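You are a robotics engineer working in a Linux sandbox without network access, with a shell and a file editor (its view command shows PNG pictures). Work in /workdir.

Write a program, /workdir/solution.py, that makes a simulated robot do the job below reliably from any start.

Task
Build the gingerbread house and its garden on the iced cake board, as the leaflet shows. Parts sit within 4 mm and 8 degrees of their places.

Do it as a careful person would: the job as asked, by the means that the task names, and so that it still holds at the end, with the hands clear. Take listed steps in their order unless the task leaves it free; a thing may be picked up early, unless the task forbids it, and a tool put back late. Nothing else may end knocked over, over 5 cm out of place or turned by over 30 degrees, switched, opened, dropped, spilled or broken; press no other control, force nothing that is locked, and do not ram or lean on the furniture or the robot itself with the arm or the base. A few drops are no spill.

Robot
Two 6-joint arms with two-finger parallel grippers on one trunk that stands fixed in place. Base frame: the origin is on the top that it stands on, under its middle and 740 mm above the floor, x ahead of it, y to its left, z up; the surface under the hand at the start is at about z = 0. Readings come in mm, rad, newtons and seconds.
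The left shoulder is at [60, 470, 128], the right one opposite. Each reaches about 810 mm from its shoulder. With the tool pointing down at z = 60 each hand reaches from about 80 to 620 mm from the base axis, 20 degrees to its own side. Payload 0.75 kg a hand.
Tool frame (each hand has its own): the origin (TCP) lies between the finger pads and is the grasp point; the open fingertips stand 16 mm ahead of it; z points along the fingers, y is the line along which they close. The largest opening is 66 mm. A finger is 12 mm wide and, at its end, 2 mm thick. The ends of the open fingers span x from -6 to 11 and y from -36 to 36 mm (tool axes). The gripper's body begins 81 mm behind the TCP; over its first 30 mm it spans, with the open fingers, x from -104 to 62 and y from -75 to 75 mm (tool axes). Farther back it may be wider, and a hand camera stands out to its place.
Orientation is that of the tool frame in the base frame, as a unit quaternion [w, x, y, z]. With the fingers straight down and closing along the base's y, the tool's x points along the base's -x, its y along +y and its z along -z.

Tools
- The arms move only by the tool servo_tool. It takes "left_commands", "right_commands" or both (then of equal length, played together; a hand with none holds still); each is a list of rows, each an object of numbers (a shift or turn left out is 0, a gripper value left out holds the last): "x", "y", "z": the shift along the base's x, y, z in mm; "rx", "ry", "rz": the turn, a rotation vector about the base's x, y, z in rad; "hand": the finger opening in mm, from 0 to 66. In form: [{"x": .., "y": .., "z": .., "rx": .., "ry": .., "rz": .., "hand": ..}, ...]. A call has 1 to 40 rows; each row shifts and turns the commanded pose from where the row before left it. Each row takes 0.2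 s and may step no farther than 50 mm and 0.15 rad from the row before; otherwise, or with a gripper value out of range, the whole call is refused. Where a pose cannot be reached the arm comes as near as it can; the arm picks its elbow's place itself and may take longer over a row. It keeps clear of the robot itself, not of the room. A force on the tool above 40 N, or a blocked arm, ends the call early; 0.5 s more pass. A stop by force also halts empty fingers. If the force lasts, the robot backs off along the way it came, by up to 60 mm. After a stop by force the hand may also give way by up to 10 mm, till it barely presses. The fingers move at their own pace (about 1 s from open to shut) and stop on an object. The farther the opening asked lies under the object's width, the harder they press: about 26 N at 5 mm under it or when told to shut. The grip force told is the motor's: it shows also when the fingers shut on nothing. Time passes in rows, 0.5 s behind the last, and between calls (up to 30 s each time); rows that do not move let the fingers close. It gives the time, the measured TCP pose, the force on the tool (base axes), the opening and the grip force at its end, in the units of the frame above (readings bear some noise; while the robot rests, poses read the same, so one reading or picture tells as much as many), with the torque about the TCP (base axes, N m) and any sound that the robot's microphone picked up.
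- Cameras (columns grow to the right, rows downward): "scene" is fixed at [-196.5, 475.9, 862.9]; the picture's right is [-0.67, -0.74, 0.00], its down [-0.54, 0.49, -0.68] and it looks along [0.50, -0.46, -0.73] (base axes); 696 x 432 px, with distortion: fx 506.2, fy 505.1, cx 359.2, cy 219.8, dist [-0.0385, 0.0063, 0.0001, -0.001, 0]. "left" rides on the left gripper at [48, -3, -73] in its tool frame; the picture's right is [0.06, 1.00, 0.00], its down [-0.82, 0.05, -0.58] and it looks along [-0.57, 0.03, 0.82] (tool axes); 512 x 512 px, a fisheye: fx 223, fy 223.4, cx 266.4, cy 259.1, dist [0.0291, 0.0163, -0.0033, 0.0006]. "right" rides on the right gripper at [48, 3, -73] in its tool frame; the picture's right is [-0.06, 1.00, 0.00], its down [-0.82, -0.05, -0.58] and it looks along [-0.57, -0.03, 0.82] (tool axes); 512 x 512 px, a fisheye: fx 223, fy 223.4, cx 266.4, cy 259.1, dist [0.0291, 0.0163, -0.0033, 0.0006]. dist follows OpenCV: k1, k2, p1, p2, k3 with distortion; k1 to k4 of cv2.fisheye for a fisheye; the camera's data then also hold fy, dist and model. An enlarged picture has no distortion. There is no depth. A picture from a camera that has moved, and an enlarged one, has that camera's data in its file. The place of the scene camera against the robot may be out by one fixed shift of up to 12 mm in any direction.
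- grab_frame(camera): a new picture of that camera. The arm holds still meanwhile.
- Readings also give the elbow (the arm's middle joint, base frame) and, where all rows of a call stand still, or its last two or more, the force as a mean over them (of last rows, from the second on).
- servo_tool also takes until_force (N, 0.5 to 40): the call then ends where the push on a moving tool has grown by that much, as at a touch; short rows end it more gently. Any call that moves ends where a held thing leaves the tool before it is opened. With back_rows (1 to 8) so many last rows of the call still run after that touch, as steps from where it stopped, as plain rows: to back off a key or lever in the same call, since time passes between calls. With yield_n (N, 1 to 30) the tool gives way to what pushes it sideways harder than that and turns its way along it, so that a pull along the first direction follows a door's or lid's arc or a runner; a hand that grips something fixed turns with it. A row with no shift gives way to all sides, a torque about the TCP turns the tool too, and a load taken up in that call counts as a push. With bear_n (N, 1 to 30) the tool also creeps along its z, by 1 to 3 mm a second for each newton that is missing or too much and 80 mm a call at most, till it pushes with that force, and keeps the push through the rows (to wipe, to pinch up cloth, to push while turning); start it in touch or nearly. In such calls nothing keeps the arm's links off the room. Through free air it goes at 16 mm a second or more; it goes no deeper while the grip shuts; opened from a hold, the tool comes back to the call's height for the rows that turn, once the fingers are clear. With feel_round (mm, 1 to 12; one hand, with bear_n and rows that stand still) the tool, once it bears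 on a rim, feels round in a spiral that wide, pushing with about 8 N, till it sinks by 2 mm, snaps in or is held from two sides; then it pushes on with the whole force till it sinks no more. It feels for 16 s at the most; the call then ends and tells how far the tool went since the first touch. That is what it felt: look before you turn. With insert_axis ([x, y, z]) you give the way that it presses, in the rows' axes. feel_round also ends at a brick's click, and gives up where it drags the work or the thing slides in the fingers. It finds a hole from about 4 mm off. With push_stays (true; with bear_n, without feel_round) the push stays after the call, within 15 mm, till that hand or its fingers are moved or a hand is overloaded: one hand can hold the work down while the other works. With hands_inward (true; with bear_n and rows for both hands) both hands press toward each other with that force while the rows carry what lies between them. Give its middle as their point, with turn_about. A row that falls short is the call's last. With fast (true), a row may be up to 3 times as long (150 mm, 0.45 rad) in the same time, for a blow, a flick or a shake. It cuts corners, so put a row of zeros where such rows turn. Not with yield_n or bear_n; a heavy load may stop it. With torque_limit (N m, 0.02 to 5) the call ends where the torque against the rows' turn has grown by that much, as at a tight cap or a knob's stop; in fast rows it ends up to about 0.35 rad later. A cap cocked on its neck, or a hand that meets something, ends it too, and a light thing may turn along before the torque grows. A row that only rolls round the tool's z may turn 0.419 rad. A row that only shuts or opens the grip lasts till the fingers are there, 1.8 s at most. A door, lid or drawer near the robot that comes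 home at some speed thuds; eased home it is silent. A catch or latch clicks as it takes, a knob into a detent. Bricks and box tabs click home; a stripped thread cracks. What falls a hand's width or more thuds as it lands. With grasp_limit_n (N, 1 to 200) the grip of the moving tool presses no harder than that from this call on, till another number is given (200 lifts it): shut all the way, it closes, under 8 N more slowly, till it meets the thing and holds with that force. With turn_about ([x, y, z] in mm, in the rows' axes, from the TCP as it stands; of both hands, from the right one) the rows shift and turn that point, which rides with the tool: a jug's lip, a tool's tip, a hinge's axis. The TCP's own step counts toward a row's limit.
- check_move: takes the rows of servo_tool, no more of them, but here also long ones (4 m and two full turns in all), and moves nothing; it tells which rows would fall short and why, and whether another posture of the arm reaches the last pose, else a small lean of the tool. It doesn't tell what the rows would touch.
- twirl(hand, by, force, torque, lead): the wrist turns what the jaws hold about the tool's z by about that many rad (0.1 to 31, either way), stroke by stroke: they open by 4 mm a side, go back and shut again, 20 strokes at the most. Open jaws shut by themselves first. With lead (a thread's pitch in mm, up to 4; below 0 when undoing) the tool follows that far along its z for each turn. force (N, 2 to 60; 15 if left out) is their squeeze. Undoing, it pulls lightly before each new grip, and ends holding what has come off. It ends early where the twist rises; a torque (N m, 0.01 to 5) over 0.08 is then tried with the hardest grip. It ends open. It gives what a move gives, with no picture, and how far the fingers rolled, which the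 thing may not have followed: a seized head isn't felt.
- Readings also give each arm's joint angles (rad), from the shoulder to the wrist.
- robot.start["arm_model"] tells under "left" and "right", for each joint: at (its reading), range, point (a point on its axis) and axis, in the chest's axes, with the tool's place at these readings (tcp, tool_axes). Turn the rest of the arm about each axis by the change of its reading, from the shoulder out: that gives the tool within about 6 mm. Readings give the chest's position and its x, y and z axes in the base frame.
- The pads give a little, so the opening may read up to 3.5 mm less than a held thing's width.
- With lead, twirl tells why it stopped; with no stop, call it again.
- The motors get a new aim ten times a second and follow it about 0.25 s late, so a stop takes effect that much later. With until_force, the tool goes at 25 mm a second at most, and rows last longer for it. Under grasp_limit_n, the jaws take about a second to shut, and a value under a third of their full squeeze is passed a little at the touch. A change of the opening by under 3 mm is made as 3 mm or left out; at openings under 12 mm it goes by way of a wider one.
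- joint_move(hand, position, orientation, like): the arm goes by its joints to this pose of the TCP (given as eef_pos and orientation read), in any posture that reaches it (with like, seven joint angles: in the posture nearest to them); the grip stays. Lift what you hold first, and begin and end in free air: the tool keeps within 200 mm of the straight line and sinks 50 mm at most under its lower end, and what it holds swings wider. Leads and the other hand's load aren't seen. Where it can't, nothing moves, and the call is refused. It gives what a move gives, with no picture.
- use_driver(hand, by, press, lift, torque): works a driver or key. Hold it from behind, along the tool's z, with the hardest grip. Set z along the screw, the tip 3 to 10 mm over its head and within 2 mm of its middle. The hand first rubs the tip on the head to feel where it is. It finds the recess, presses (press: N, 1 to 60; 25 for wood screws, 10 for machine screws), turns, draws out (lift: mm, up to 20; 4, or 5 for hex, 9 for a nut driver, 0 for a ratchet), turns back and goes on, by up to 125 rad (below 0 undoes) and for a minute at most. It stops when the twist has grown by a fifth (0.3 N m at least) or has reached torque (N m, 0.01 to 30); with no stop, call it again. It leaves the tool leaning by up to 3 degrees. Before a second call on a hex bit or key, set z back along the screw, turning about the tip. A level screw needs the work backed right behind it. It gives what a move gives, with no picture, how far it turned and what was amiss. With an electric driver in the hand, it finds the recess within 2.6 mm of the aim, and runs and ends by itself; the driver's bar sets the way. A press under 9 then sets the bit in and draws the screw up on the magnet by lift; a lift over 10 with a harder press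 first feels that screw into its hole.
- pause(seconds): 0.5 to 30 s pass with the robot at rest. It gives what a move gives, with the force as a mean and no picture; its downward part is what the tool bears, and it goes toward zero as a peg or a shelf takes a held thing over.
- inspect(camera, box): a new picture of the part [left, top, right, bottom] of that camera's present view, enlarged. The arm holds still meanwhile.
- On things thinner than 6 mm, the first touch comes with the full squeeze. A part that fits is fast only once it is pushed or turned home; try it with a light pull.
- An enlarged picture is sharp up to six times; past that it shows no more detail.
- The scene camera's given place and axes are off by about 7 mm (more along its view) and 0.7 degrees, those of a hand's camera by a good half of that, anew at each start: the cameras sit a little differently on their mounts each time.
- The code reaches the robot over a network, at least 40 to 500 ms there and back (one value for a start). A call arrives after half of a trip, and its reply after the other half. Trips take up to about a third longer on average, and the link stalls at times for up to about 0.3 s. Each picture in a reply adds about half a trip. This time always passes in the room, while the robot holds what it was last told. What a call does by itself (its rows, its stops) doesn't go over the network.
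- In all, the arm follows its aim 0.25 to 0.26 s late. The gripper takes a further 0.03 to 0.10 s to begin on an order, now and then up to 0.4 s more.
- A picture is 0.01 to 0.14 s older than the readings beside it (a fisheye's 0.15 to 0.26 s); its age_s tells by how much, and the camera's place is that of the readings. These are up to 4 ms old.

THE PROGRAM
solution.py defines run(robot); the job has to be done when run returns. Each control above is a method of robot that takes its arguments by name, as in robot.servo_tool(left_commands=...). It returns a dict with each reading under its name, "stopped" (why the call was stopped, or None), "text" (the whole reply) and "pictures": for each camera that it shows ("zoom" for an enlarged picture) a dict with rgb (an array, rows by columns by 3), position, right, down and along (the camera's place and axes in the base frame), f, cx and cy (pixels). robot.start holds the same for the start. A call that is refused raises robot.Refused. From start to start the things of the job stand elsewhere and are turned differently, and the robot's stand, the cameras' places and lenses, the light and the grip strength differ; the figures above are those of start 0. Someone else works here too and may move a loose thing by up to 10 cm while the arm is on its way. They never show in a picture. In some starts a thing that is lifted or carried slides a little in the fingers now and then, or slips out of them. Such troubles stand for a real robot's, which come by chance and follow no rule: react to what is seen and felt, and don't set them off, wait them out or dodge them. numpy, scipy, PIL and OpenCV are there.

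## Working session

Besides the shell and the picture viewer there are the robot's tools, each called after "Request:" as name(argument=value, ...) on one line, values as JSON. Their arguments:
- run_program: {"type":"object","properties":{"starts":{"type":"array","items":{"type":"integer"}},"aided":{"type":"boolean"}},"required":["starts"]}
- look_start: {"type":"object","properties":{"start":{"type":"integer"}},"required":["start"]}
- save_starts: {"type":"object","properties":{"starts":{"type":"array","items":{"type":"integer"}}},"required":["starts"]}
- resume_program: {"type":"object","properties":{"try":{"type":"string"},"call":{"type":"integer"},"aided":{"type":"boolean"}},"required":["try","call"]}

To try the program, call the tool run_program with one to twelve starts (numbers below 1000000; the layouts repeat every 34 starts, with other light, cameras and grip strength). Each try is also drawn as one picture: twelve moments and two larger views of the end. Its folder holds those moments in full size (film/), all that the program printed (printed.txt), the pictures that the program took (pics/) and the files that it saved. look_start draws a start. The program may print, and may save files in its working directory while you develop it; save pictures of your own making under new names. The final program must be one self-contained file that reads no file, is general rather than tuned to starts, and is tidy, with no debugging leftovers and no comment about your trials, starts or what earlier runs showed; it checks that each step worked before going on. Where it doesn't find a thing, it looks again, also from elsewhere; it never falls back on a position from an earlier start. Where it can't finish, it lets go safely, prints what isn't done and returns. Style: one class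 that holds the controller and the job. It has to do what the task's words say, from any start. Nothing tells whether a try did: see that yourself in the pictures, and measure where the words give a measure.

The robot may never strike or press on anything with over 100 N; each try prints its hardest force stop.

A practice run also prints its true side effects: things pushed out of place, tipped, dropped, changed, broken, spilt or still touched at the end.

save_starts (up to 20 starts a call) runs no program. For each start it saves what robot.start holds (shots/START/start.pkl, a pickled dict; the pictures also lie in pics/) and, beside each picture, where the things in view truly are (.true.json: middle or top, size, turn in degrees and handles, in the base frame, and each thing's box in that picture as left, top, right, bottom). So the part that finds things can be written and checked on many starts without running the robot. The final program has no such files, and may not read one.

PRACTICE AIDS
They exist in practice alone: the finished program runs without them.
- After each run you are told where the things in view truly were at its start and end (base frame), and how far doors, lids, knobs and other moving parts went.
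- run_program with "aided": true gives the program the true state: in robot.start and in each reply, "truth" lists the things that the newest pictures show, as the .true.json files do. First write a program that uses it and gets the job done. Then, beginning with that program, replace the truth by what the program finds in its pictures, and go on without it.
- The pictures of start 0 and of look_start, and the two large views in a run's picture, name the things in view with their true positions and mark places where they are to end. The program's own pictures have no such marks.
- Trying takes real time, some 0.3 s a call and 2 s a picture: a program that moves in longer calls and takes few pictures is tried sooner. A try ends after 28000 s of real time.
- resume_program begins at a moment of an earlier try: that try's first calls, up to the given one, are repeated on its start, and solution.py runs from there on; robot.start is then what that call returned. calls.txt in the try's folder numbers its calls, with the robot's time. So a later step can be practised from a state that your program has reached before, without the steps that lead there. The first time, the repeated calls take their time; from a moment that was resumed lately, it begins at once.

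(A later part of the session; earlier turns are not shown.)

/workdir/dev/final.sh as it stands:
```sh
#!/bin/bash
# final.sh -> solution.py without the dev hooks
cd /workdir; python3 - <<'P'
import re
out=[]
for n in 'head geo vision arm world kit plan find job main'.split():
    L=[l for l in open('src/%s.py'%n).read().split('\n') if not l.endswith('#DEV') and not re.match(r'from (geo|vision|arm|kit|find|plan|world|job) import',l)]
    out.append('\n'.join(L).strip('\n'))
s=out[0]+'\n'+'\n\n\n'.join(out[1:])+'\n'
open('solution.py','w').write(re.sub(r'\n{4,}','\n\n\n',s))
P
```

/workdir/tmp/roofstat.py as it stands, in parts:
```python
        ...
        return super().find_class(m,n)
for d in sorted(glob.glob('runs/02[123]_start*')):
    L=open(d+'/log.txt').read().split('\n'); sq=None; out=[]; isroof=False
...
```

Request:
run_program(starts=[31,55,184,171,20,189,25,181], aided=true)

```text
start 31: the program ran to its end; ended at 1334 s after 593 calls; force stops 0; side effects: none; picture: runs/035_start31/film.png
truly, at the start (base frame, mm): iced cake board middle [323.0, 12.0, 15.0], turned -93.0 degrees; doorway gable middle [425.0, 392.0, 64.0], turned -90.0 degrees; gingerbread wall middle [360.0, 392.0, 40.0], turned -90.0 degrees; gingerbread roof middle [224.0, 402.0, 22.0], turned 99.0 degrees; window gable middle [425.0, 248.0, 64.0], turned -90.0 degrees; gingerbread wall middle [360.0, 248.0, 40.0], turned -90.0 degrees; gingerbread roof middle [153.0, 262.0, 20.0], turned -27.0 degrees; split-top tree biscuit middle [360.0, -204.0, 41.0], turned -90.0 degrees; pointed tree biscuit middle [425.0, -205.0, 46.0], turned -90.0 degrees; gingerbread fence middle [285.0, -207.0, 27.0], turned -90.0 degrees; candy cane middle [358.0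, -396.0, 46.0], turned -90.0 degrees; split-top tree biscuit middle [359.0, -294.0, 41.0], turned -90.0 degrees; pointed tree biscuit middle [424.0, -295.0, 46.0], turned -90.0 degrees; gingerbread fence middle [284.0, -302.0, 27.0], turned -90.0 degrees; candy cane middle [423.0, -396.0, 46.0], turned -90.0 degrees; chocolate door biscuit middle [215.0, -203.0, 32.0], turned -90.0 degrees
truly, at the end (base frame, mm): iced cake board middle [323.0, 12.0, 15.0], turned -93.0 degrees; doorway gable middle [328.0, 11.0, 68.0], turned 87.0 degrees; gingerbread wall middle [367.0, -30.0, 44.0], turned 177.0 degrees; gingerbread roof middle [366.0, -31.0, 99.0], turned -3.0 degrees; window gable middle [408.0, 6.0, 68.0], turned -93.0 degrees; gingerbread wall middle [371.0, 49.0, 44.0], turned -3.0 degrees; gingerbread roof middle [371.0, 48.0, 100.0], turned 177.0 degrees; split-top tree biscuit middle [360.0, -204.0, 41.0], turned -90.0 degrees; pointed tree biscuit middle [425.0, -205.0, 46.0], turned -90.0 degrees; gingerbread fence middle [285.0, -207.0, 27.0], turned -90.0 degrees; candy cane middle [358.0, -396.0, 46.0], turned -90.0 degrees; split-top tree biscuit middle [359.0, -294.0, 41.0], turned -90.0 degrees; pointed tree biscuit middle [424.0, -295.0, 46.0], turned -90.0 degrees; gingerbread fence middle [284.0, -302.0, 27.0], turned -90.0 degrees; candy cane middle [423.0, -396.0, 46.0], turned -90.0 degrees; chocolate door biscuit middle [215.0, -203.0, 32.0], turned -90.0 degrees
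The house and its garden are built.
6 placed 593 calls 120 pics 1791 s 421 MB

start 55: the program ran to its end; ended at 1163 s after 490 calls; force stops 0; side effects: none; picture: runs/035_start55/film.png
truly, at the start (base frame, mm): iced cake board middle [310.0, 10.0, 15.0], turned -90.0 degrees; doorway gable middle [424.0, 382.0, 64.0], turned -90.0 degrees; gingerbread wall middle [359.0, 381.0, 40.0], turned -90.0 degrees; gingerbread roof middle [217.0, 381.0, 22.0], turned -138.0 degrees; window gable middle [425.0, 238.0, 64.0], turned -90.0 degrees; gingerbread wall middle [360.0, 237.0, 40.0], turned -90.0 degrees; gingerbread roof middle [273.0, 237.0, 22.0], turned 170.0 degrees; split-top tree biscuit middle [360.0, -205.0, 41.0], turned -90.0 degrees; pointed tree biscuit middle [425.0, -205.0, 46.0], turned -90.0 degrees; gingerbread fence middle [285.0, -208.0, 27.0], turned -90.0 degrees; candy cane middle [360.0, -397.0, 46.0], turned -90.0 degrees; split-top tree biscuit middle [360.0, -295.0, 41.0], turned -90.0 degrees; pointed tree biscuit middle [425.0, -295.0, 46.0], turned -90.0 degrees; gingerbread fence middle [285.0, -303.0, 27.0], turned -90.0 degrees; candy cane middle [425.0, -397.0, 46.0], turned -90.0 degrees; chocolate door biscuit middle [215.0, -205.0, 32.0], turned -90.0 degrees
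truly, at the end (base frame, mm): iced cake board middle [310.0, 10.0, 15.0], turned -90.0 degrees; doorway gable middle [315.0, 10.0, 68.0], turned 90.0 degrees; gingerbread wall middle [355.0, -30.0, 44.0], turned -180.0 degrees; gingerbread roof middle [355.0, 49.0, 100.0], turned 180.0 degrees; window gable middle [395.0, 9.0, 68.0], turned 90.0 degrees; gingerbread wall middle [355.0, 49.0, 44.0], turned -180.0 degrees; gingerbread roof middle [355.0, -30.0, 100.0], turned 0.0 degrees; split-top tree biscuit middle [360.0, -205.0, 41.0], turned -90.0 degrees; pointed tree biscuit middle [425.0, -205.0, 46.0], turned -90.0 degrees; gingerbread fence middle [285.0, -208.0, 27.0], turned -90.0 degrees; candy cane middle [360.0, -397.0, 46.0], turned -90.0 degrees; split-top tree biscuit middle [360.0, -295.0, 41.0], turned -90.0 degrees; pointed tree biscuit middle [425.0, -295.0, 46.0], turned -90.0 degrees; gingerbread fence middle [285.0, -303.0, 27.0], turned -90.0 degrees; candy cane middle [425.0, -397.0, 46.0], turned -90.0 degrees; chocolate door biscuit middle [215.0, -205.0, 32.0], turned -90.0 degrees
The house and its garden are built.
6 placed 490 calls 110 pics 1565 s 390 MB

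start 184: the program ran to its end; ended at 1406 s after 619 calls; force stops 0; side effects: none; picture: runs/035_start184/film.png
truly, at the start (base frame, mm): iced cake board middle [300.0, 4.0, 15.0], turned -92.0 degrees; doorway gable middle [425.0, 392.0, 64.0], turned -90.0 degrees; gingerbread wall middle [360.0, 392.0, 40.0], turned -90.0 degrees; gingerbread roof middle [271.0, 404.0, 22.0], turned 25.0 degrees; window gable middle [425.0, 248.0, 64.0], turned -90.0 degrees; gingerbread wall middle [360.0, 248.0, 40.0], turned -90.0 degrees; gingerbread roof middle [267.0, 247.0, 22.0], turned 40.0 degrees; split-top tree biscuit middle [360.0, -205.0, 41.0], turned -90.0 degrees; pointed tree biscuit middle [425.0, -205.0, 46.0], turned -90.0 degrees; gingerbread fence middle [285.0, -208.0, 27.0], turned -90.0 degrees; candy cane middle [360.0, -397.0, 46.0], turned -90.0 degrees; split-top tree biscuit middle [360.0, -295.0, 41.0], turned -90.0 degrees; pointed tree biscuit middle [425.0, -295.0, 46.0], turned -90.0 degrees; gingerbread fence middle [285.0, -303.0, 27.0], turned -90.0 degrees; candy cane middle [425.0, -397.0, 46.0], turned -90.0 degrees; chocolate door biscuit middle [215.0, -205.0, 32.0], turned -90.0 degrees
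truly, at the end (base frame, mm): iced cake board middle [300.0, 4.0, 15.0], turned -92.0 degrees; doorway gable middle [305.0, 4.0, 68.0], turned 88.0 degrees; gingerbread wall middle [347.0, 42.0, 44.0], turned 178.0 degrees; gingerbread roof middle [346.0, 42.0, 100.0], turned 178.0 degrees; window gable middle [385.0, 1.0, 68.0], turned -92.0 degrees; gingerbread wall middle [343.0, -37.0, 44.0], turned -3.0 degrees; gingerbread roof middle [343.0, -37.0, 99.0], turned -2.0 degrees; split-top tree biscuit middle [360.0, -205.0, 41.0], turned -90.0 degrees; pointed tree biscuit middle [425.0, -205.0, 46.0], turned -90.0 degrees; gingerbread fence middle [285.0, -208.0, 27.0], turned -90.0 degrees; candy cane middle [360.0, -397.0, 46.0], turned -90.0 degrees; split-top tree biscuit middle [360.0, -295.0, 41.0], turned -90.0 degrees; pointed tree biscuit middle [425.0, -295.0, 46.0], turned -90.0 degrees; gingerbread fence middle [285.0, -303.0, 27.0], turned -90.0 degrees; candy cane middle [425.0, -397.0, 46.0], turned -90.0 degrees; chocolate door biscuit middle [215.0, -205.0, 32.0], turned -90.0 degrees
roof: the roof is not where it was
The house and its garden are built.
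6 placed 619 calls 140 pics 1865 s 808 MB

start 171: the program ran to its end; ended at 1039 s after 545 calls; force stops 0; side effects: none; picture: runs/035_start171/film.png
truly, at the start (base frame, mm): iced cake board middle [324.0, 8.0, 15.0], turned -86.0 degrees; doorway gable middle [429.0, 401.0, 64.0], turned -89.0 degrees; gingerbread wall middle [364.0, 400.0, 40.0], turned -89.0 degrees; gingerbread roof middle [249.0, 398.0, 22.0], turned -89.0 degrees; window gable middle [431.0, 257.0, 64.0], turned -89.0 degrees; gingerbread wall middle [366.0, 256.0, 40.0], turned -89.0 degrees; gingerbread roof middle [200.0, 256.0, 22.0], turned -167.0 degrees; split-top tree biscuit middle [360.0, -205.0, 41.0], turned -90.0 degrees; pointed tree biscuit middle [425.0, -205.0, 46.0], turned -90.0 degrees; gingerbread fence middle [285.0, -208.0, 27.0], turned -90.0 degrees; candy cane middle [360.0, -397.0, 46.0], turned -90.0 degrees; split-top tree biscuit middle [360.0, -295.0, 41.0], turned -90.0 degrees; pointed tree biscuit middle [425.0, -295.0, 46.0], turned -90.0 degrees; gingerbread fence middle [285.0, -303.0, 27.0], turned -90.0 degrees; candy cane middle [425.0, -397.0, 46.0], turned -90.0 degrees; chocolate door biscuit middle [215.0, -205.0, 32.0], turned -90.0 degrees
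truly, at the end (base frame, mm): iced cake board middle [324.0, 8.0, 15.0], turned -86.0 degrees; doorway gable middle [329.0, 7.0, 68.0], turned 94.0 degrees; gingerbread wall middle [366.0, 50.0, 44.0], turned -176.0 degrees; gingerbread roof middle [372.0, -30.0, 100.0], turned 4.0 degrees; window gable middle [409.0, 13.0, 68.0], turned 95.0 degrees; gingerbread wall middle [372.0, -29.0, 44.0], turned 4.0 degrees; gingerbread roof middle [366.0, 50.0, 100.0], turned -176.0 degrees; split-top tree biscuit middle [360.0, -205.0, 41.0], turned -90.0 degrees; pointed tree biscuit middle [425.0, -205.0, 46.0], turned -90.0 degrees; gingerbread fence middle [285.0, -208.0, 27.0], turned -90.0 degrees; candy cane middle [360.0, -397.0, 46.0], turned -90.0 degrees; split-top tree biscuit middle [360.0, -295.0, 41.0], turned -90.0 degrees; pointed tree biscuit middle [425.0, -295.0, 46.0], turned -90.0 degrees; gingerbread fence middle [285.0, -303.0, 27.0], turned -90.0 degrees; candy cane middle [425.0, -397.0, 46.0], turned -90.0 degrees; chocolate door biscuit middle [215.0, -205.0, 32.0], turned -90.0 degrees
The house and its garden are built.
6 placed 545 calls 120 pics 1441 s 426 MB

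start 20: the program ran to its end; ended at 996 s after 535 calls; force stops 0; side effects: none; picture: runs/035_start20/film.png
truly, at the start (base frame, mm): iced cake board middle [310.0, -40.0, 15.0], turned -90.0 degrees; doorway gable middle [425.0, 340.0, 64.0], turned -91.0 degrees; gingerbread wall middle [360.0, 341.0, 40.0], turned -91.0 degrees; gingerbread roof middle [272.0, 315.0, 22.0], turned -179.0 degrees; window gable middle [424.0, 196.0, 64.0], turned -91.0 degrees; gingerbread wall middle [359.0, 197.0, 40.0], turned -91.0 degrees; gingerbread roof middle [140.0, 164.0, 19.0], turned -171.0 degrees; split-top tree biscuit middle [360.0, -255.0, 41.0], turned -90.0 degrees; pointed tree biscuit middle [425.0, -255.0, 46.0], turned -90.0 degrees; gingerbread fence middle [285.0, -258.0, 27.0], turned -90.0 degrees; candy cane middle [360.0, -447.0, 46.0], turned -90.0 degrees; split-top tree biscuit middle [360.0, -345.0, 41.0], turned -90.0 degrees; pointed tree biscuit middle [425.0, -345.0, 46.0], turned -90.0 degrees; gingerbread fence middle [285.0, -353.0, 27.0], turned -90.0 degrees; candy cane middle [425.0, -447.0, 46.0], turned -90.0 degrees; chocolate door biscuit middle [215.0, -255.0, 32.0], turned -90.0 degrees
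truly, at the end (base frame, mm): iced cake board middle [310.0, -40.0, 15.0], turned -90.0 degrees; doorway gable middle [315.0, -40.0, 68.0], turned -90.0 degrees; gingerbread wall middle [356.0, -80.0, 44.0], turned 0.0 degrees; gingerbread roof middle [355.0, 0.0, 100.0], turned 180.0 degrees; window gable middle [395.0, -40.0, 68.0], turned 90.0 degrees; gingerbread wall middle [355.0, 0.0, 44.0], turned 0.0 degrees; gingerbread roof middle [355.0, -80.0, 100.0], turned 0.0 degrees; split-top tree biscuit middle [360.0, -255.0, 41.0], turned -90.0 degrees; pointed tree biscuit middle [425.0, -255.0, 46.0], turned -90.0 degrees; gingerbread fence middle [285.0, -258.0, 27.0], turned -90.0 degrees; candy cane middle [360.0, -447.0, 46.0], turned -90.0 degrees; split-top tree biscuit middle [360.0, -345.0, 41.0], turned -90.0 degrees; pointed tree biscuit middle [425.0, -345.0, 46.0], turned -90.0 degrees; gingerbread fence middle [285.0, -353.0, 27.0], turned -90.0 degrees; candy cane middle [425.0, -447.0, 46.0], turned -90.0 degrees; chocolate door biscuit middle [215.0, -255.0, 32.0], turned -90.0 degrees
The house and its garden are built.
6 placed 535 calls 104 pics 1372 s 456 MB

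start 189: the program ran to its end; ended at 1006 s after 476 calls; force stops 0; side effects: none; picture: runs/035_start189/film.png
truly, at the start (base frame, mm): iced cake board middle [313.0, -51.0, 15.0], turned -90.0 degrees; doorway gable middle [425.0, 346.0, 64.0], turned -88.0 degrees; gingerbread wall middle [360.0, 344.0, 40.0], turned -88.0 degrees; gingerbread roof middle [245.0, 339.0, 22.0], turned -88.0 degrees; window gable middle [431.0, 202.0, 64.0], turned -88.0 degrees; gingerbread wall middle [366.0, 200.0, 40.0], turned -88.0 degrees; gingerbread roof middle [236.0, 174.0, 22.0], turned 18.0 degrees; split-top tree biscuit middle [360.0, -255.0, 41.0], turned -90.0 degrees; pointed tree biscuit middle [425.0, -255.0, 46.0], turned -90.0 degrees; gingerbread fence middle [285.0, -258.0, 27.0], turned -90.0 degrees; candy cane middle [360.0, -447.0, 46.0], turned -90.0 degrees; split-top tree biscuit middle [360.0, -345.0, 41.0], turned -90.0 degrees; pointed tree biscuit middle [425.0, -345.0, 46.0], turned -90.0 degrees; gingerbread fence middle [285.0, -353.0, 27.0], turned -90.0 degrees; candy cane middle [425.0, -447.0, 46.0], turned -90.0 degrees; chocolate door biscuit middle [215.0, -255.0, 32.0], turned -90.0 degrees
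truly, at the end (base frame, mm): iced cake board middle [313.0, -51.0, 15.0], turned -90.0 degrees; doorway gable middle [318.0, -51.0, 68.0], turned 90.0 degrees; gingerbread wall middle [358.0, -90.0, 44.0], turned 0.0 degrees; gingerbread roof middle [358.0, -11.0, 100.0], turned 180.0 degrees; window gable middle [398.0, -51.0, 68.0], turned -90.0 degrees; gingerbread wall middle [358.0, -12.0, 44.0], turned 0.0 degrees; gingerbread roof middle [359.0, -91.0, 100.0], turned 0.0 degrees; split-top tree biscuit middle [360.0, -255.0, 41.0], turned -90.0 degrees; pointed tree biscuit middle [425.0, -255.0, 46.0], turned -90.0 degrees; gingerbread fence middle [285.0, -258.0, 27.0], turned -90.0 degrees; candy cane middle [360.0, -447.0, 46.0], turned -90.0 degrees; split-top tree biscuit middle [360.0, -345.0, 41.0], turned -90.0 degrees; pointed tree biscuit middle [425.0, -345.0, 46.0], turned -90.0 degrees; gingerbread fence middle [285.0, -353.0, 27.0], turned -90.0 degrees; candy cane middle [425.0, -447.0, 46.0], turned -90.0 degrees; chocolate door biscuit middle [215.0, -255.0, 32.0], turned -90.0 degrees
The house and its garden are built.
6 placed 476 calls 112 pics 1390 s 397 MB

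start 25: the program ran to its end; ended at 1060 s after 498 calls; force stops 0; side effects: none; picture: runs/035_start25/film.png
truly, at the start (base frame, mm): iced cake board middle [324.0, -46.0, 15.0], turned -93.0 degrees; doorway gable middle [434.0, 359.0, 64.0], turned -89.0 degrees; gingerbread wall middle [369.0, 358.0, 40.0], turned -89.0 degrees; gingerbread roof middle [238.0, 327.0, 22.0], turned 179.0 degrees; window gable middle [435.0, 215.0, 64.0], turned -89.0 degrees; gingerbread wall middle [370.0, 214.0, 40.0], turned -89.0 degrees; gingerbread roof middle [209.0, 210.0, 22.0], turned -87.0 degrees; split-top tree biscuit middle [360.0, -255.0, 41.0], turned -90.0 degrees; pointed tree biscuit middle [425.0, -255.0, 46.0], turned -90.0 degrees; gingerbread fence middle [285.0, -258.0, 27.0], turned -90.0 degrees; candy cane middle [360.0, -447.0, 46.0], turned -90.0 degrees; split-top tree biscuit middle [360.0, -345.0, 41.0], turned -90.0 degrees; pointed tree biscuit middle [425.0, -345.0, 46.0], turned -90.0 degrees; gingerbread fence middle [285.0, -353.0, 27.0], turned -90.0 degrees; candy cane middle [425.0, -447.0, 46.0], turned -90.0 degrees; chocolate door biscuit middle [215.0, -255.0, 32.0], turned -90.0 degrees
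truly, at the end (base frame, mm): iced cake board middle [324.0, -47.0, 15.0], turned -93.0 degrees; doorway gable middle [329.0, -47.0, 68.0], turned 87.0 degrees; gingerbread wall middle [367.0, -88.0, 44.0], turned -3.0 degrees; gingerbread roof middle [371.0, -9.0, 100.0], turned 177.0 degrees; window gable middle [409.0, -51.0, 68.0], turned -92.0 degrees; gingerbread wall middle [371.0, -10.0, 44.0], turned 177.0 degrees; gingerbread roof middle [368.0, -88.0, 99.0], turned -3.0 degrees; split-top tree biscuit middle [360.0, -255.0, 41.0], turned -90.0 degrees; pointed tree biscuit middle [425.0, -255.0, 46.0], turned -90.0 degrees; gingerbread fence middle [285.0, -258.0, 27.0], turned -90.0 degrees; candy cane middle [360.0, -447.0, 46.0], turned -90.0 degrees; split-top tree biscuit middle [360.0, -345.0, 41.0], turned -90.0 degrees; pointed tree biscuit middle [425.0, -345.0, 46.0], turned -90.0 degrees; gingerbread fence middle [285.0, -353.0, 27.0], turned -90.0 degrees; candy cane middle [425.0, -447.0, 46.0], turned -90.0 degrees; chocolate door biscuit middle [215.0, -255.0, 32.0], turned -90.0 degrees
The house and its garden are built.
6 placed 498 calls 111 pics 1416 s 388 MB

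start 181: the program ran to its end; ended at 1143 s after 525 calls; force stops 0; side effects: none; picture: runs/035_start181/film.png
truly, at the start (base frame, mm): iced cake board middle [299.0, 18.0, 15.0], turned -88.0 degrees; doorway gable middle [425.0, 392.0, 64.0], turned -90.0 degrees; gingerbread wall middle [360.0, 392.0, 40.0], turned -90.0 degrees; gingerbread roof middle [300.0, 405.0, 22.0], turned 92.0 degrees; window gable middle [425.0, 248.0, 64.0], turned -90.0 degrees; gingerbread wall middle [360.0, 248.0, 40.0], turned -90.0 degrees; gingerbread roof middle [161.0, 328.0, 21.0], turned -152.0 degrees; split-top tree biscuit middle [356.0, -198.0, 41.0], turned -89.0 degrees; pointed tree biscuit middle [421.0, -197.0, 46.0], turned -89.0 degrees; gingerbread fence middle [281.0, -203.0, 27.0], turned -89.0 degrees; candy cane middle [360.0, -390.0, 46.0], turned -89.0 degrees; split-top tree biscuit middle [358.0, -288.0, 41.0], turned -89.0 degrees; pointed tree biscuit middle [423.0, -287.0, 46.0], turned -89.0 degrees; gingerbread fence middle [283.0, -297.0, 27.0], turned -89.0 degrees; candy cane middle [425.0, -388.0, 46.0], turned -89.0 degrees; chocolate door biscuit middle [211.0, -201.0, 32.0], turned -89.0 degrees
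truly, at the end (base frame, mm): iced cake board middle [299.0, 18.0, 15.0], turned -88.0 degrees; doorway gable middle [304.0, 17.0, 68.0], turned 92.0 degrees; gingerbread wall middle [345.0, -22.0, 44.0], turned -178.0 degrees; gingerbread roof middle [345.0, -21.0, 100.0], turned 2.0 degrees; window gable middle [384.0, 20.0, 68.0], turned -88.0 degrees; gingerbread wall middle [343.0, 59.0, 44.0], turned -178.0 degrees; gingerbread roof middle [343.0, 59.0, 100.0], turned -178.0 degrees; split-top tree biscuit middle [356.0, -198.0, 41.0], turned -89.0 degrees; pointed tree biscuit middle [421.0, -197.0, 46.0], turned -89.0 degrees; gingerbread fence middle [281.0, -203.0, 27.0], turned -89.0 degrees; candy cane middle [360.0, -390.0, 46.0], turned -89.0 degrees; split-top tree biscuit middle [358.0, -288.0, 41.0], turned -89.0 degrees; pointed tree biscuit middle [423.0, -287.0, 46.0], turned -89.0 degrees; gingerbread fence middle [283.0, -297.0, 27.0], turned -89.0 degrees; candy cane middle [425.0, -388.0, 46.0], turned -89.0 degrees; chocolate door biscuit middle [211.0, -201.0, 32.0], turned -89.0 degrees
roof: a move was stopped: stopped in row 12 (left hand): the held thing left the tool; the commanded pose is now the measured one
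The house and its garden are built.
6 placed 525 calls 127 pics 1527 s 795 MB
```

```bash
cd /workdir; sed -i "s#runs/02\[123\]_start\*#runs/035_start*#" tmp/roofstat.py && python3 tmp/roofstat.py; f=runs/035_start181/log.txt; n=$(grep -an "TROUBLE roof" $f | head -1 | cut -d: -f1); sed -n "$((n-16)),$((n))p" $f | cut -c1-160; grep -ah "PLACED\|EXAMINED" runs/035_start*/log.txt | sed 's/.*\] //' | awk '{$1=""; print}' | grep -v "attempt 0 True miss [01]\."; for s in 31 55 184 171 20 189 25 181; do echo -n "$s: "; grep -a -A1 "squash.*17.4" runs/035_start$s/log.txt | grep -a "roof q" | sed 's/.*moved//; s/err.*//' | tr -s ' ' | tr '\n' ';'; echo; done
```

```text
035_start171 phi 60 0.963(16.3/17.4)>0.961 sp80.0 h-1.1 | phi 60 0.963(16.3/17.4)>0.960 sp80.3 h-2.0
035_start181 phi 60 0.967(16.3/17.4)>0.962 sp80.0 h-1.5 | T | phi 60 0.968(16.3/17.4)>0.966 sp80.1 h-1.3
035_start184 phi 60 0.962(16.3/17.4)>0.964 sp80.2 h-1.0 | T | phi-60 0.958(16.0/17.4)>0.942 sp80.1 h0.2 | phi-64 0.952(16.3/17.4)>0.941 sp79.0 h-1.7
035_start189 phi-30 0.965(16.0/17.4)>0.969 sp80.2 h-0.5 | phi-59 0.968(16.4/17.4)>0.965 sp80.0 h-0.9
035_start20 phi 31 0.964(16.1/17.4)>0.962 sp80.1 h-0.7 | phi 58 0.957(15.7/17.4)>0.953 sp80.5 h-1.2
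035_start25 phi 83 0.900(5.7/7.0)>0.899 sp80.2 h-0.5 | phi 60 0.964(16.2/17.4)>0.960 sp80.4 h-1.5
035_start31 phi 60 0.960(16.3/17.4)>0.958 sp79.8 h-1.5 | phi 60 0.960(16.3/17.4)>0.985 sp80.1 h-0.9
035_start55 phi 60 0.955(16.2/17.4)>0.948 sp80.2 h-1.6 | phi 60 0.955(15.8/17.4)>0.955 sp80.2 h-1.2
[410 1217s]   app 11.63 lost 0.0 [-0.3  -0.27  0.06] [0.42 0.74 0.09] [7.4, -7.5, -2.0]
[411 1218s]   app 4.71 lost 0.0 [ 0.3   0.24 -0.08] [ 0.01  0.16 -0.17] [3.4, -2.1, 5.4]
[412 1219s]   app 1.60 lost 0.0 [ 0.39  0.15 -0.17] [ 0.08  0.37 -0.06] [3.1, -2.2, 4.8]
[413 1220s]   app 0.13 lost 0.0 [0.19 0.32 0.03] [ 0.01  0.28 -0.19] [2.5, -2.9, 5.5]
[414 1221s]   see l roof q0.80 ['201/207 0.12'] moved [ 0.1 -0.1  0.1] [ 0.1 -0.  -0. ] err [ 0.2  0.5 -0.8] 0.2
[414 1221s]   app 17.37 lost 0.0 [0.04 0.55 0.23] [ 0.13  0.27 -0.21] None
[415 1222s]   app 6.78 lost 0.0 [-0.59 -0.13  0.32] [ 0.1  -0.1   0.15] [4.4, -3.3, 3.8]
[416 1223s]   app 2.54 lost 0.0 [-0.09 -0.04  0.03] [ 0.07  0.07 -0.01] [3.1, -2.8, 5.6]
[417 1224s]   app 0.62 lost 0.0 [0.05 0.38 0.15] [ 0.19  0.15 -0.04] [4.1, -2.3, 5.7]
[418 1226s] grasped 16.6 17.4 [ 0.25 -0.59  0.37] [-0.19 -0.15  0.04]
[419 1228s]   down lost 0.0 h 23.1 [ 0.78 -1.14  0.  ] [-0.4  -0.17  0.05] [-0.4, 2.3, -8.0]
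[420 1230s]   down lost 0.0 h 16.4 [ 0.11 -0.24  0.  ] [-0.38 -0.31  0.09] [-1.1, 2.2, -8.8]
[421 1232s]   down lost 0.0 h 11.0 [0.13 0.24 0.  ] [-0.32 -0.23  0.15] [-0.9, 2.1, -8.6]
[422 1234s]   down lost 0.0 h 4.9 [-0.25  0.48  0.  ] [-0.17  0.01 -0.09] [-2.4, 1.2, -8.0]
[423 1236s]   down lost 0.0 h -1.3 [-0.09 -0.99  0.  ] [-0.17 -0.   -0.14] [-2.0, 1.3, -8.7]
[423 1236s] way left 2 [ 51.  42.  45.  16. 101. -18.]
[424 1240s] TROUBLE roof a move was stopped: stopped in row 12 (left hand): the held thing left the tool; the commanded pose is now the measured one
 roof attempt 1 True miss 1.06 mm 0.20 deg
 wall attempt 1 True miss 1.11 mm 0.33 deg
31:  [-0.3 0.2 -0.6] [ 0.3 -0.5 0.2] ; [-0. -0.2 -0.5] [ 0.6 -0.2 -0.8] ; [ 0.3 -0.8 -0.1] [-0.1 0.1 0.2] ;
55:  [-0.3 -0.5 0. ] [ 0.3 0.5 -0. ] ; [ 1.3 0.6 -0.9] [-0.2 0. -0.1] ; [ 0.1 -0.3 -0.3] [-0. -0.3 -0.2] ;
184:  [-0.4 -0.3 -0.1] [-0.2 0.2 0.1] ; [ 0.3 -0.2 0.1] [ 0.1 -0.1 -0.6] ; [-0.3 -1.3 -0.3] [ 0.1 0.6 -0.2] ;
171:  [-0. 0. -0.2] [ 0.1 -0.1 -0.1] ; [ 1. -0.5 0.3] [ 0.6 -0.2 0.3] ; [-0. -0.5 0.1] [ 0.2 -0.2 0. ] ;
20:  [ 0.4 0.8 -0.8] [-0.6 0.5 -0.8] ; [-1. -2.2 -2.3] [0.7 1.9 0.2] ;
189:  [0.1 1.3 0.3] [0.6 0.5 0.7] ; [ 0.8 -0.5 -0.6] [-0. -0.9 -0.4] ;
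25:  [-0.1 0.4 -0.3] [0.4 0.6 0.8] ; [-0. -0.5 0.1] [ 0. -0.1 -0.3] ;
181:  [0.2 0.3 0. ] [-1.1 0.4 0. ] ; [ 0. -0.1 -0.2] [-0.1 0.4 -0.4] ; [-0.2 -0.6 -0.8] [ 0.4 0.1 -0.5] ;
```

```bash
cd /workdir && grep -a "TROUBLE" runs/022_start181/log.txt | cut -c1-150; echo; grep -a "left the tool\|slipped" runs/02[123]_start*/log.txt runs/018_start*/log.txt | grep -a TROUBLE | cut -c1-140; f=runs/035_start184/log.txt; n=$(grep -an "DOWN 0 True height 0.2" $f | tail -1 | cut -d: -f1); sed -n "$((n-22)),$((n+45))p" $f | cut -c1-150 | grep -av "board q\|  app "
```

```text
[232 646s] TROUBLE wall a move was stopped: stopped in row 5 (left hand): the held thing left the tool; the commanded pose is now the measured one
[269 701s] TROUBLE wall the fingers did not shut on the wall

runs/022_start181/log.txt:[232 646s] TROUBLE wall a move was stopped: stopped in row 5 (left hand): the held thing left the tool; the comman
runs/022_start184/log.txt:[551 1206s] TROUBLE roof a part has slipped out of the fingers
runs/022_start184/log.txt:[611 1359s] TROUBLE roof a move was stopped: stopped in row 3 (left hand): the held thing left the tool; the comma
runs/023_start21/log.txt:[844 2725s] TROUBLE roof a move was stopped: stopped in row 6 (left hand): the held thing left the tool; the comman
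runs/018_start69/log.txt:[852 1530s] TROUBLE roof a part has slipped out of the fingers
runs/018_start69/log.txt:[1183 2546s] TROUBLE roof a move was stopped: stopped in row 9 (right hand): the held thing left the tool; the comm
runs/018_start69/log.txt:[1185 2550s] TROUBLE roof a part has slipped out of the fingers
[579 1756s]   down lost 0.0 h 15.5 [0.27 0.66 0.45] [0.21 0.22 0.  ] [1.7, -2.0, 5.5]
[580 1757s]   down lost 0.0 h 11.7 [-0.52 -0.17 -0.13] [0.23 0.06 0.16] [3.2, -4.4, 3.7]
[581 1761s]   down lost 0.0 h 9.0 [0.17 0.18 0.12] [ 0.15 -0.08  0.2 ] [4.8, -4.5, 4.0]
[582 1764s]   down lost 0.0 h 7.2 [-0.46 -0.12 -0.1 ] [ 0.34 -0.05  0.09] [4.1, -6.0, 4.8]
[583 1767s]   down lost 0.0 h 4.5 [-0.47  0.19  0.11] [ 0.34  0.01 -0.09] [4.6, -6.1, 4.3]
[584 1770s]   down lost 0.6 h 3.5 [-1.28 -0.09 -0.09] [ 0.43  0.05 -0.09] [5.4, -8.1, 5.5]
[585 1773s]   down lost 0.8 h 2.3 [-0.99  0.1   0.04] [ 0.69  0.39 -0.1 ] [8.6, -13.1, 5.4]
[586 1776s]   down lost 2.0 h 1.8 [-0.21 -0.01 -0.01] [ 0.88  0.49 -0.01] [10.1, -13.9, 7.3]
[587 1779s]   down lost 2.3 h 0.7 [-0.83 -0.73 -0.51] [ 0.62  0.59 -0.18] [3.2, -6.1, 6.9]
[590 1786s]   squash 0.942 width 16.0 of 17.4
[590 1787s]   see lr window gable q0.58 ['15/20 0.61', '4/17 0.34'] moved [-0.   0.1  0. ] [-0.1 -1.  -0.1] err [1.8 0.2 0.9] -0.1
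[590 1787s]   see lr doorway gable q0.74 ['6/7 1.41', '3/8 0.66'] moved [-0.  0.  0.] [ 0. -0. -0.] err [ 2.   1.2 -0.1] -0.0
[590 1787s]   see lr roof q0.80 ['134/152 0.34', '134/162 0.12'] moved [-1.1  0.   0.7] [-0.6  3.2  2.4] err [-0.7 -0.8 -0.8] -0.3
[590 1787s] DOWN 0 True height 0.2 top 4.2
[591 1793s]   down lost 0.0 h 21.3 [ 0.42 -1.21 -0.81] [ 0.2  -1.34 -0.99] [-8.2, 10.3, -2.0]
[592 1796s]   down lost 0.0 h 16.0 [0.39 0.26 0.18] [-0.08 -0.46 -0.05] [-7.9, 11.7, -3.1]
[593 1798s]   down lost 0.0 h 10.9 [0.11 0.35 0.24] [ 0.1  -0.55 -0.02] [-8.1, 10.8, -2.9]
[594 1800s]   down lost 0.0 h 5.7 [0.46 0.42 0.29] [-0.2  -0.34 -0.09] [-5.7, 8.7, -4.3]
[595 1802s]   down lost 0.0 h -1.1 [-0.53 -0.   -0.02] [ 0.04 -0.19 -0.14] [-6.8, 9.1, -4.4]
[599 1808s]   squash 0.952 width 16.3 of 17.4
[599 1809s]   see lr window gable q0.78 ['20/27 0.18', '8/17 0.41'] moved [0.1 0.1 0.1] [-0.6  0.1  0. ] err [ 0.2 -0.7  0. ] -0.0
[599 1809s]   see lr doorway gable q0.77 ['7/8 0.19', '23/30 0.15'] moved [-0.2  0.8  0.2] [-0.5 -0.1  0.1] err [-0.2 -0.2  0. ] 0.1
[599 1809s]   see lr roof q0.87 ['141/159 0.16', '166/182 0.07'] moved [ 0.1 -0.1  0.1] [0.1 0.5 0.5] err [ 0.3  0.  -0.3] 0.7
[599 1809s] ROOM roof 8.0
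[603 1817s]   down lost 0.0 h 14.7 [ 0.97 -0.16 -0.08] [-0.29 -0.18  0.16] [8.4, -11.9, -1.0]
[604 1819s]   down lost 0.0 h 12.1 [-0.38 -0.33 -0.23] [ 0.2  -0.2   0.04] [6.6, -9.8, 0.6]
[605 1821s]   down lost 0.0 h 7.7 [-0.5  -0.4  -0.29] [-0.09  0.01 -0.19] [2.8, -4.6, -2.0]
[606 1823s]   down lost 0.0 h 5.6 [ 0.34 -0.06 -0.03] [ 0.03 -0.06 -0.16] [6.5, -8.2, 0.8]
[607 1825s]   down lost 0.0 h 3.4 [ 0.3  -0.44 -0.29] [ 0.25 -0.13  0.12] [4.9, -6.9, 2.5]
[608 1829s]   down lost 0.0 h 1.2 [-0.71 -0.54 -0.38] [ 0.6  -0.01 -0.19] [3.4, -2.8, 5.7]
[609 1833s]   down lost 0.4 h 0.1 [-1.03 -0.3  -0.23] [ 0.49  0.27 -0.03] [0.1, -3.4, 3.8]
[612 1839s]   squash 0.941 width 16.0 of 17.4
[612 1840s]   see lr window gable q0.73 ['9/13 0.13', '7/11 0.06'] moved [ 0.1  0.1 -0. ] [-0.7  0.4 -0.1] err [-0.6 -0.2  1. ] -0.2
[612 1840s]   see lr doorway gable q0.82 ['4/5 0.85', '5/8 0.33'] moved [0.1 0.  0. ] [-0.1  0.1 -0.1] err [-0.3  0.   0. ] -0.1
[612 1840s]   see lr roof q0.77 ['108/129 0.21', '162/167 0.07'] moved [-0.1 -0.2  0. ] [ 0.1 -0.7 -0. ] err [-0.5 -0.3 -0.1] 0.5
[612 1840s] DOWN 1 True height -1.7 top -0.5
[617 1854s]   see lr window gable q0.70 ['9/14 0.19', '7/10 0.42'] moved [0.1 0.1 0. ] [-0.2  0.3  0.1] err [-0.9  0.1  0. ] -0.0
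[617 1854s]   see lr doorway gable q0.70 ['5/6 0.04', '10/16 0.69'] moved [-0.1  0.   0. ] [-0.4 -0.3 -0. ] err [-0.8 -0.3  0.1] -0.1
[617 1854s]   see lr roof q0.83 ['184/202 0.18', '196/199 0.10'] moved [ 0.4 -1.   0.1] [-0.1  0.6  0.7] err [-0.6  0.1 -0.8] 0.1
[617 1854s] PLACED roof attempt 1 True miss 1.06 mm 0.20 deg
[617 1855s] way left 1 [ 17. -14.  98.  -0.  96.  17.]
[618 1861s] way right 1 [ 17. -14.  98.  -0.  96.  17.]
```

```bash
cd /workdir && dev/final.sh && python3 dev/unused.py; awk 'length>120' solution.py | wc -l; grep -n "^class \|#DEV\|open(\|pickle\|truth" solution.py; python3 -c "import solution; print('imports')" && cp solution.py tmp/final_ctx15a.py && diff tmp/final_ctx14a.py solution.py; free -m | head -2; df -h /workdir | tail -1; ls runs | grep -E "start(65|208|210|213|216|217|219|221)$"
```

```text
unused top ['run']
Builder unused methods ['__init__']
undefined self. set()
tool_at unused {'self'}
bodies unused {'self'}
around unused {'self'}
unread fields []
0
1460:class Builder:
imports
681a682
> FIRM_GRIP, MILD_GRIP, LIGHT_GRIP, PAD_STIFFNESS = 16.0, 9.0, 5.0, 16.0
802,803c803,806
< def kind(body, lines, rests, holder=None, twin=True, far=None):
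<     """A sort of part: its body, where it can be pinched, how it can lie, what holds it upright, its look from afar."""
---
> def kind(body, lines, rests, holder=None, twin=True, far=None, span=0.0):
>     """A sort of part: its body, where it can be pinched, how it can lie, what holds it upright, its look from afar.
> 
>     A part gives along the line of a grip. One with a span along its x that has to stay true is held mildly."""
809c812
<                   twins=[pose(), pose(yaw=180)] if twin else [pose()],
---
>                   twins=[pose(), pose(yaw=180)] if twin else [pose()], grip=MILD_GRIP if span else FIRM_GRIP, span=span,
840c843
<                      [pose(), pose(roll=158), pose(roll=202)], twin=False),
---
>                      [pose(), pose(roll=158), pose(roll=202)], twin=False, span=80.0),
1021c1024,1025
<     places = [station(sort, T, rise, things, joints, choices, cost) for T, rise, cost in goals]
---
>     narrowing = np.array([sort.span * grasp.T[0, 1] ** 2 / grasp.width for grasp in choices])
>     places = [station(sort, T, rise, things, joints, choices, cost + narrowing ** 2 / 12) for T, rise, cost in goals]
1397,1398c1401
< DRIFT = spread(0.6, 0.2)
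< FIRM_GRIP, LIGHT_GRIP, ATTEMPTS = 16.0, 5.0, 8
---
> DRIFT, ATTEMPTS = spread(0.6, 0.2), 8
1666c1669
<         self.grip(hand, 0)
---
>         self.grip(hand, 0, part.sort.grip)
1762c1765
<                 share = min((hand.width + 1) / hand.grasp.width, 1.0)
---
>                 share = min((hand.width + part.sort.grip / PAD_STIFFNESS) / hand.grasp.width, 1.0)
1954c1957
<             self.grip(hand, width)
---
>             self.grip(hand, width, part.sort.grip if part else FIRM_GRIP)
2190c2193
<                 self.grip(hand, 0)
---
>                 self.grip(hand, 0, hand.load.sort.grip)
               total        used        free      shared  buff/cache   available
Mem:            3984         414        3250          13         583        3569
/dev/vda        252G   14G   68G  17% /
```

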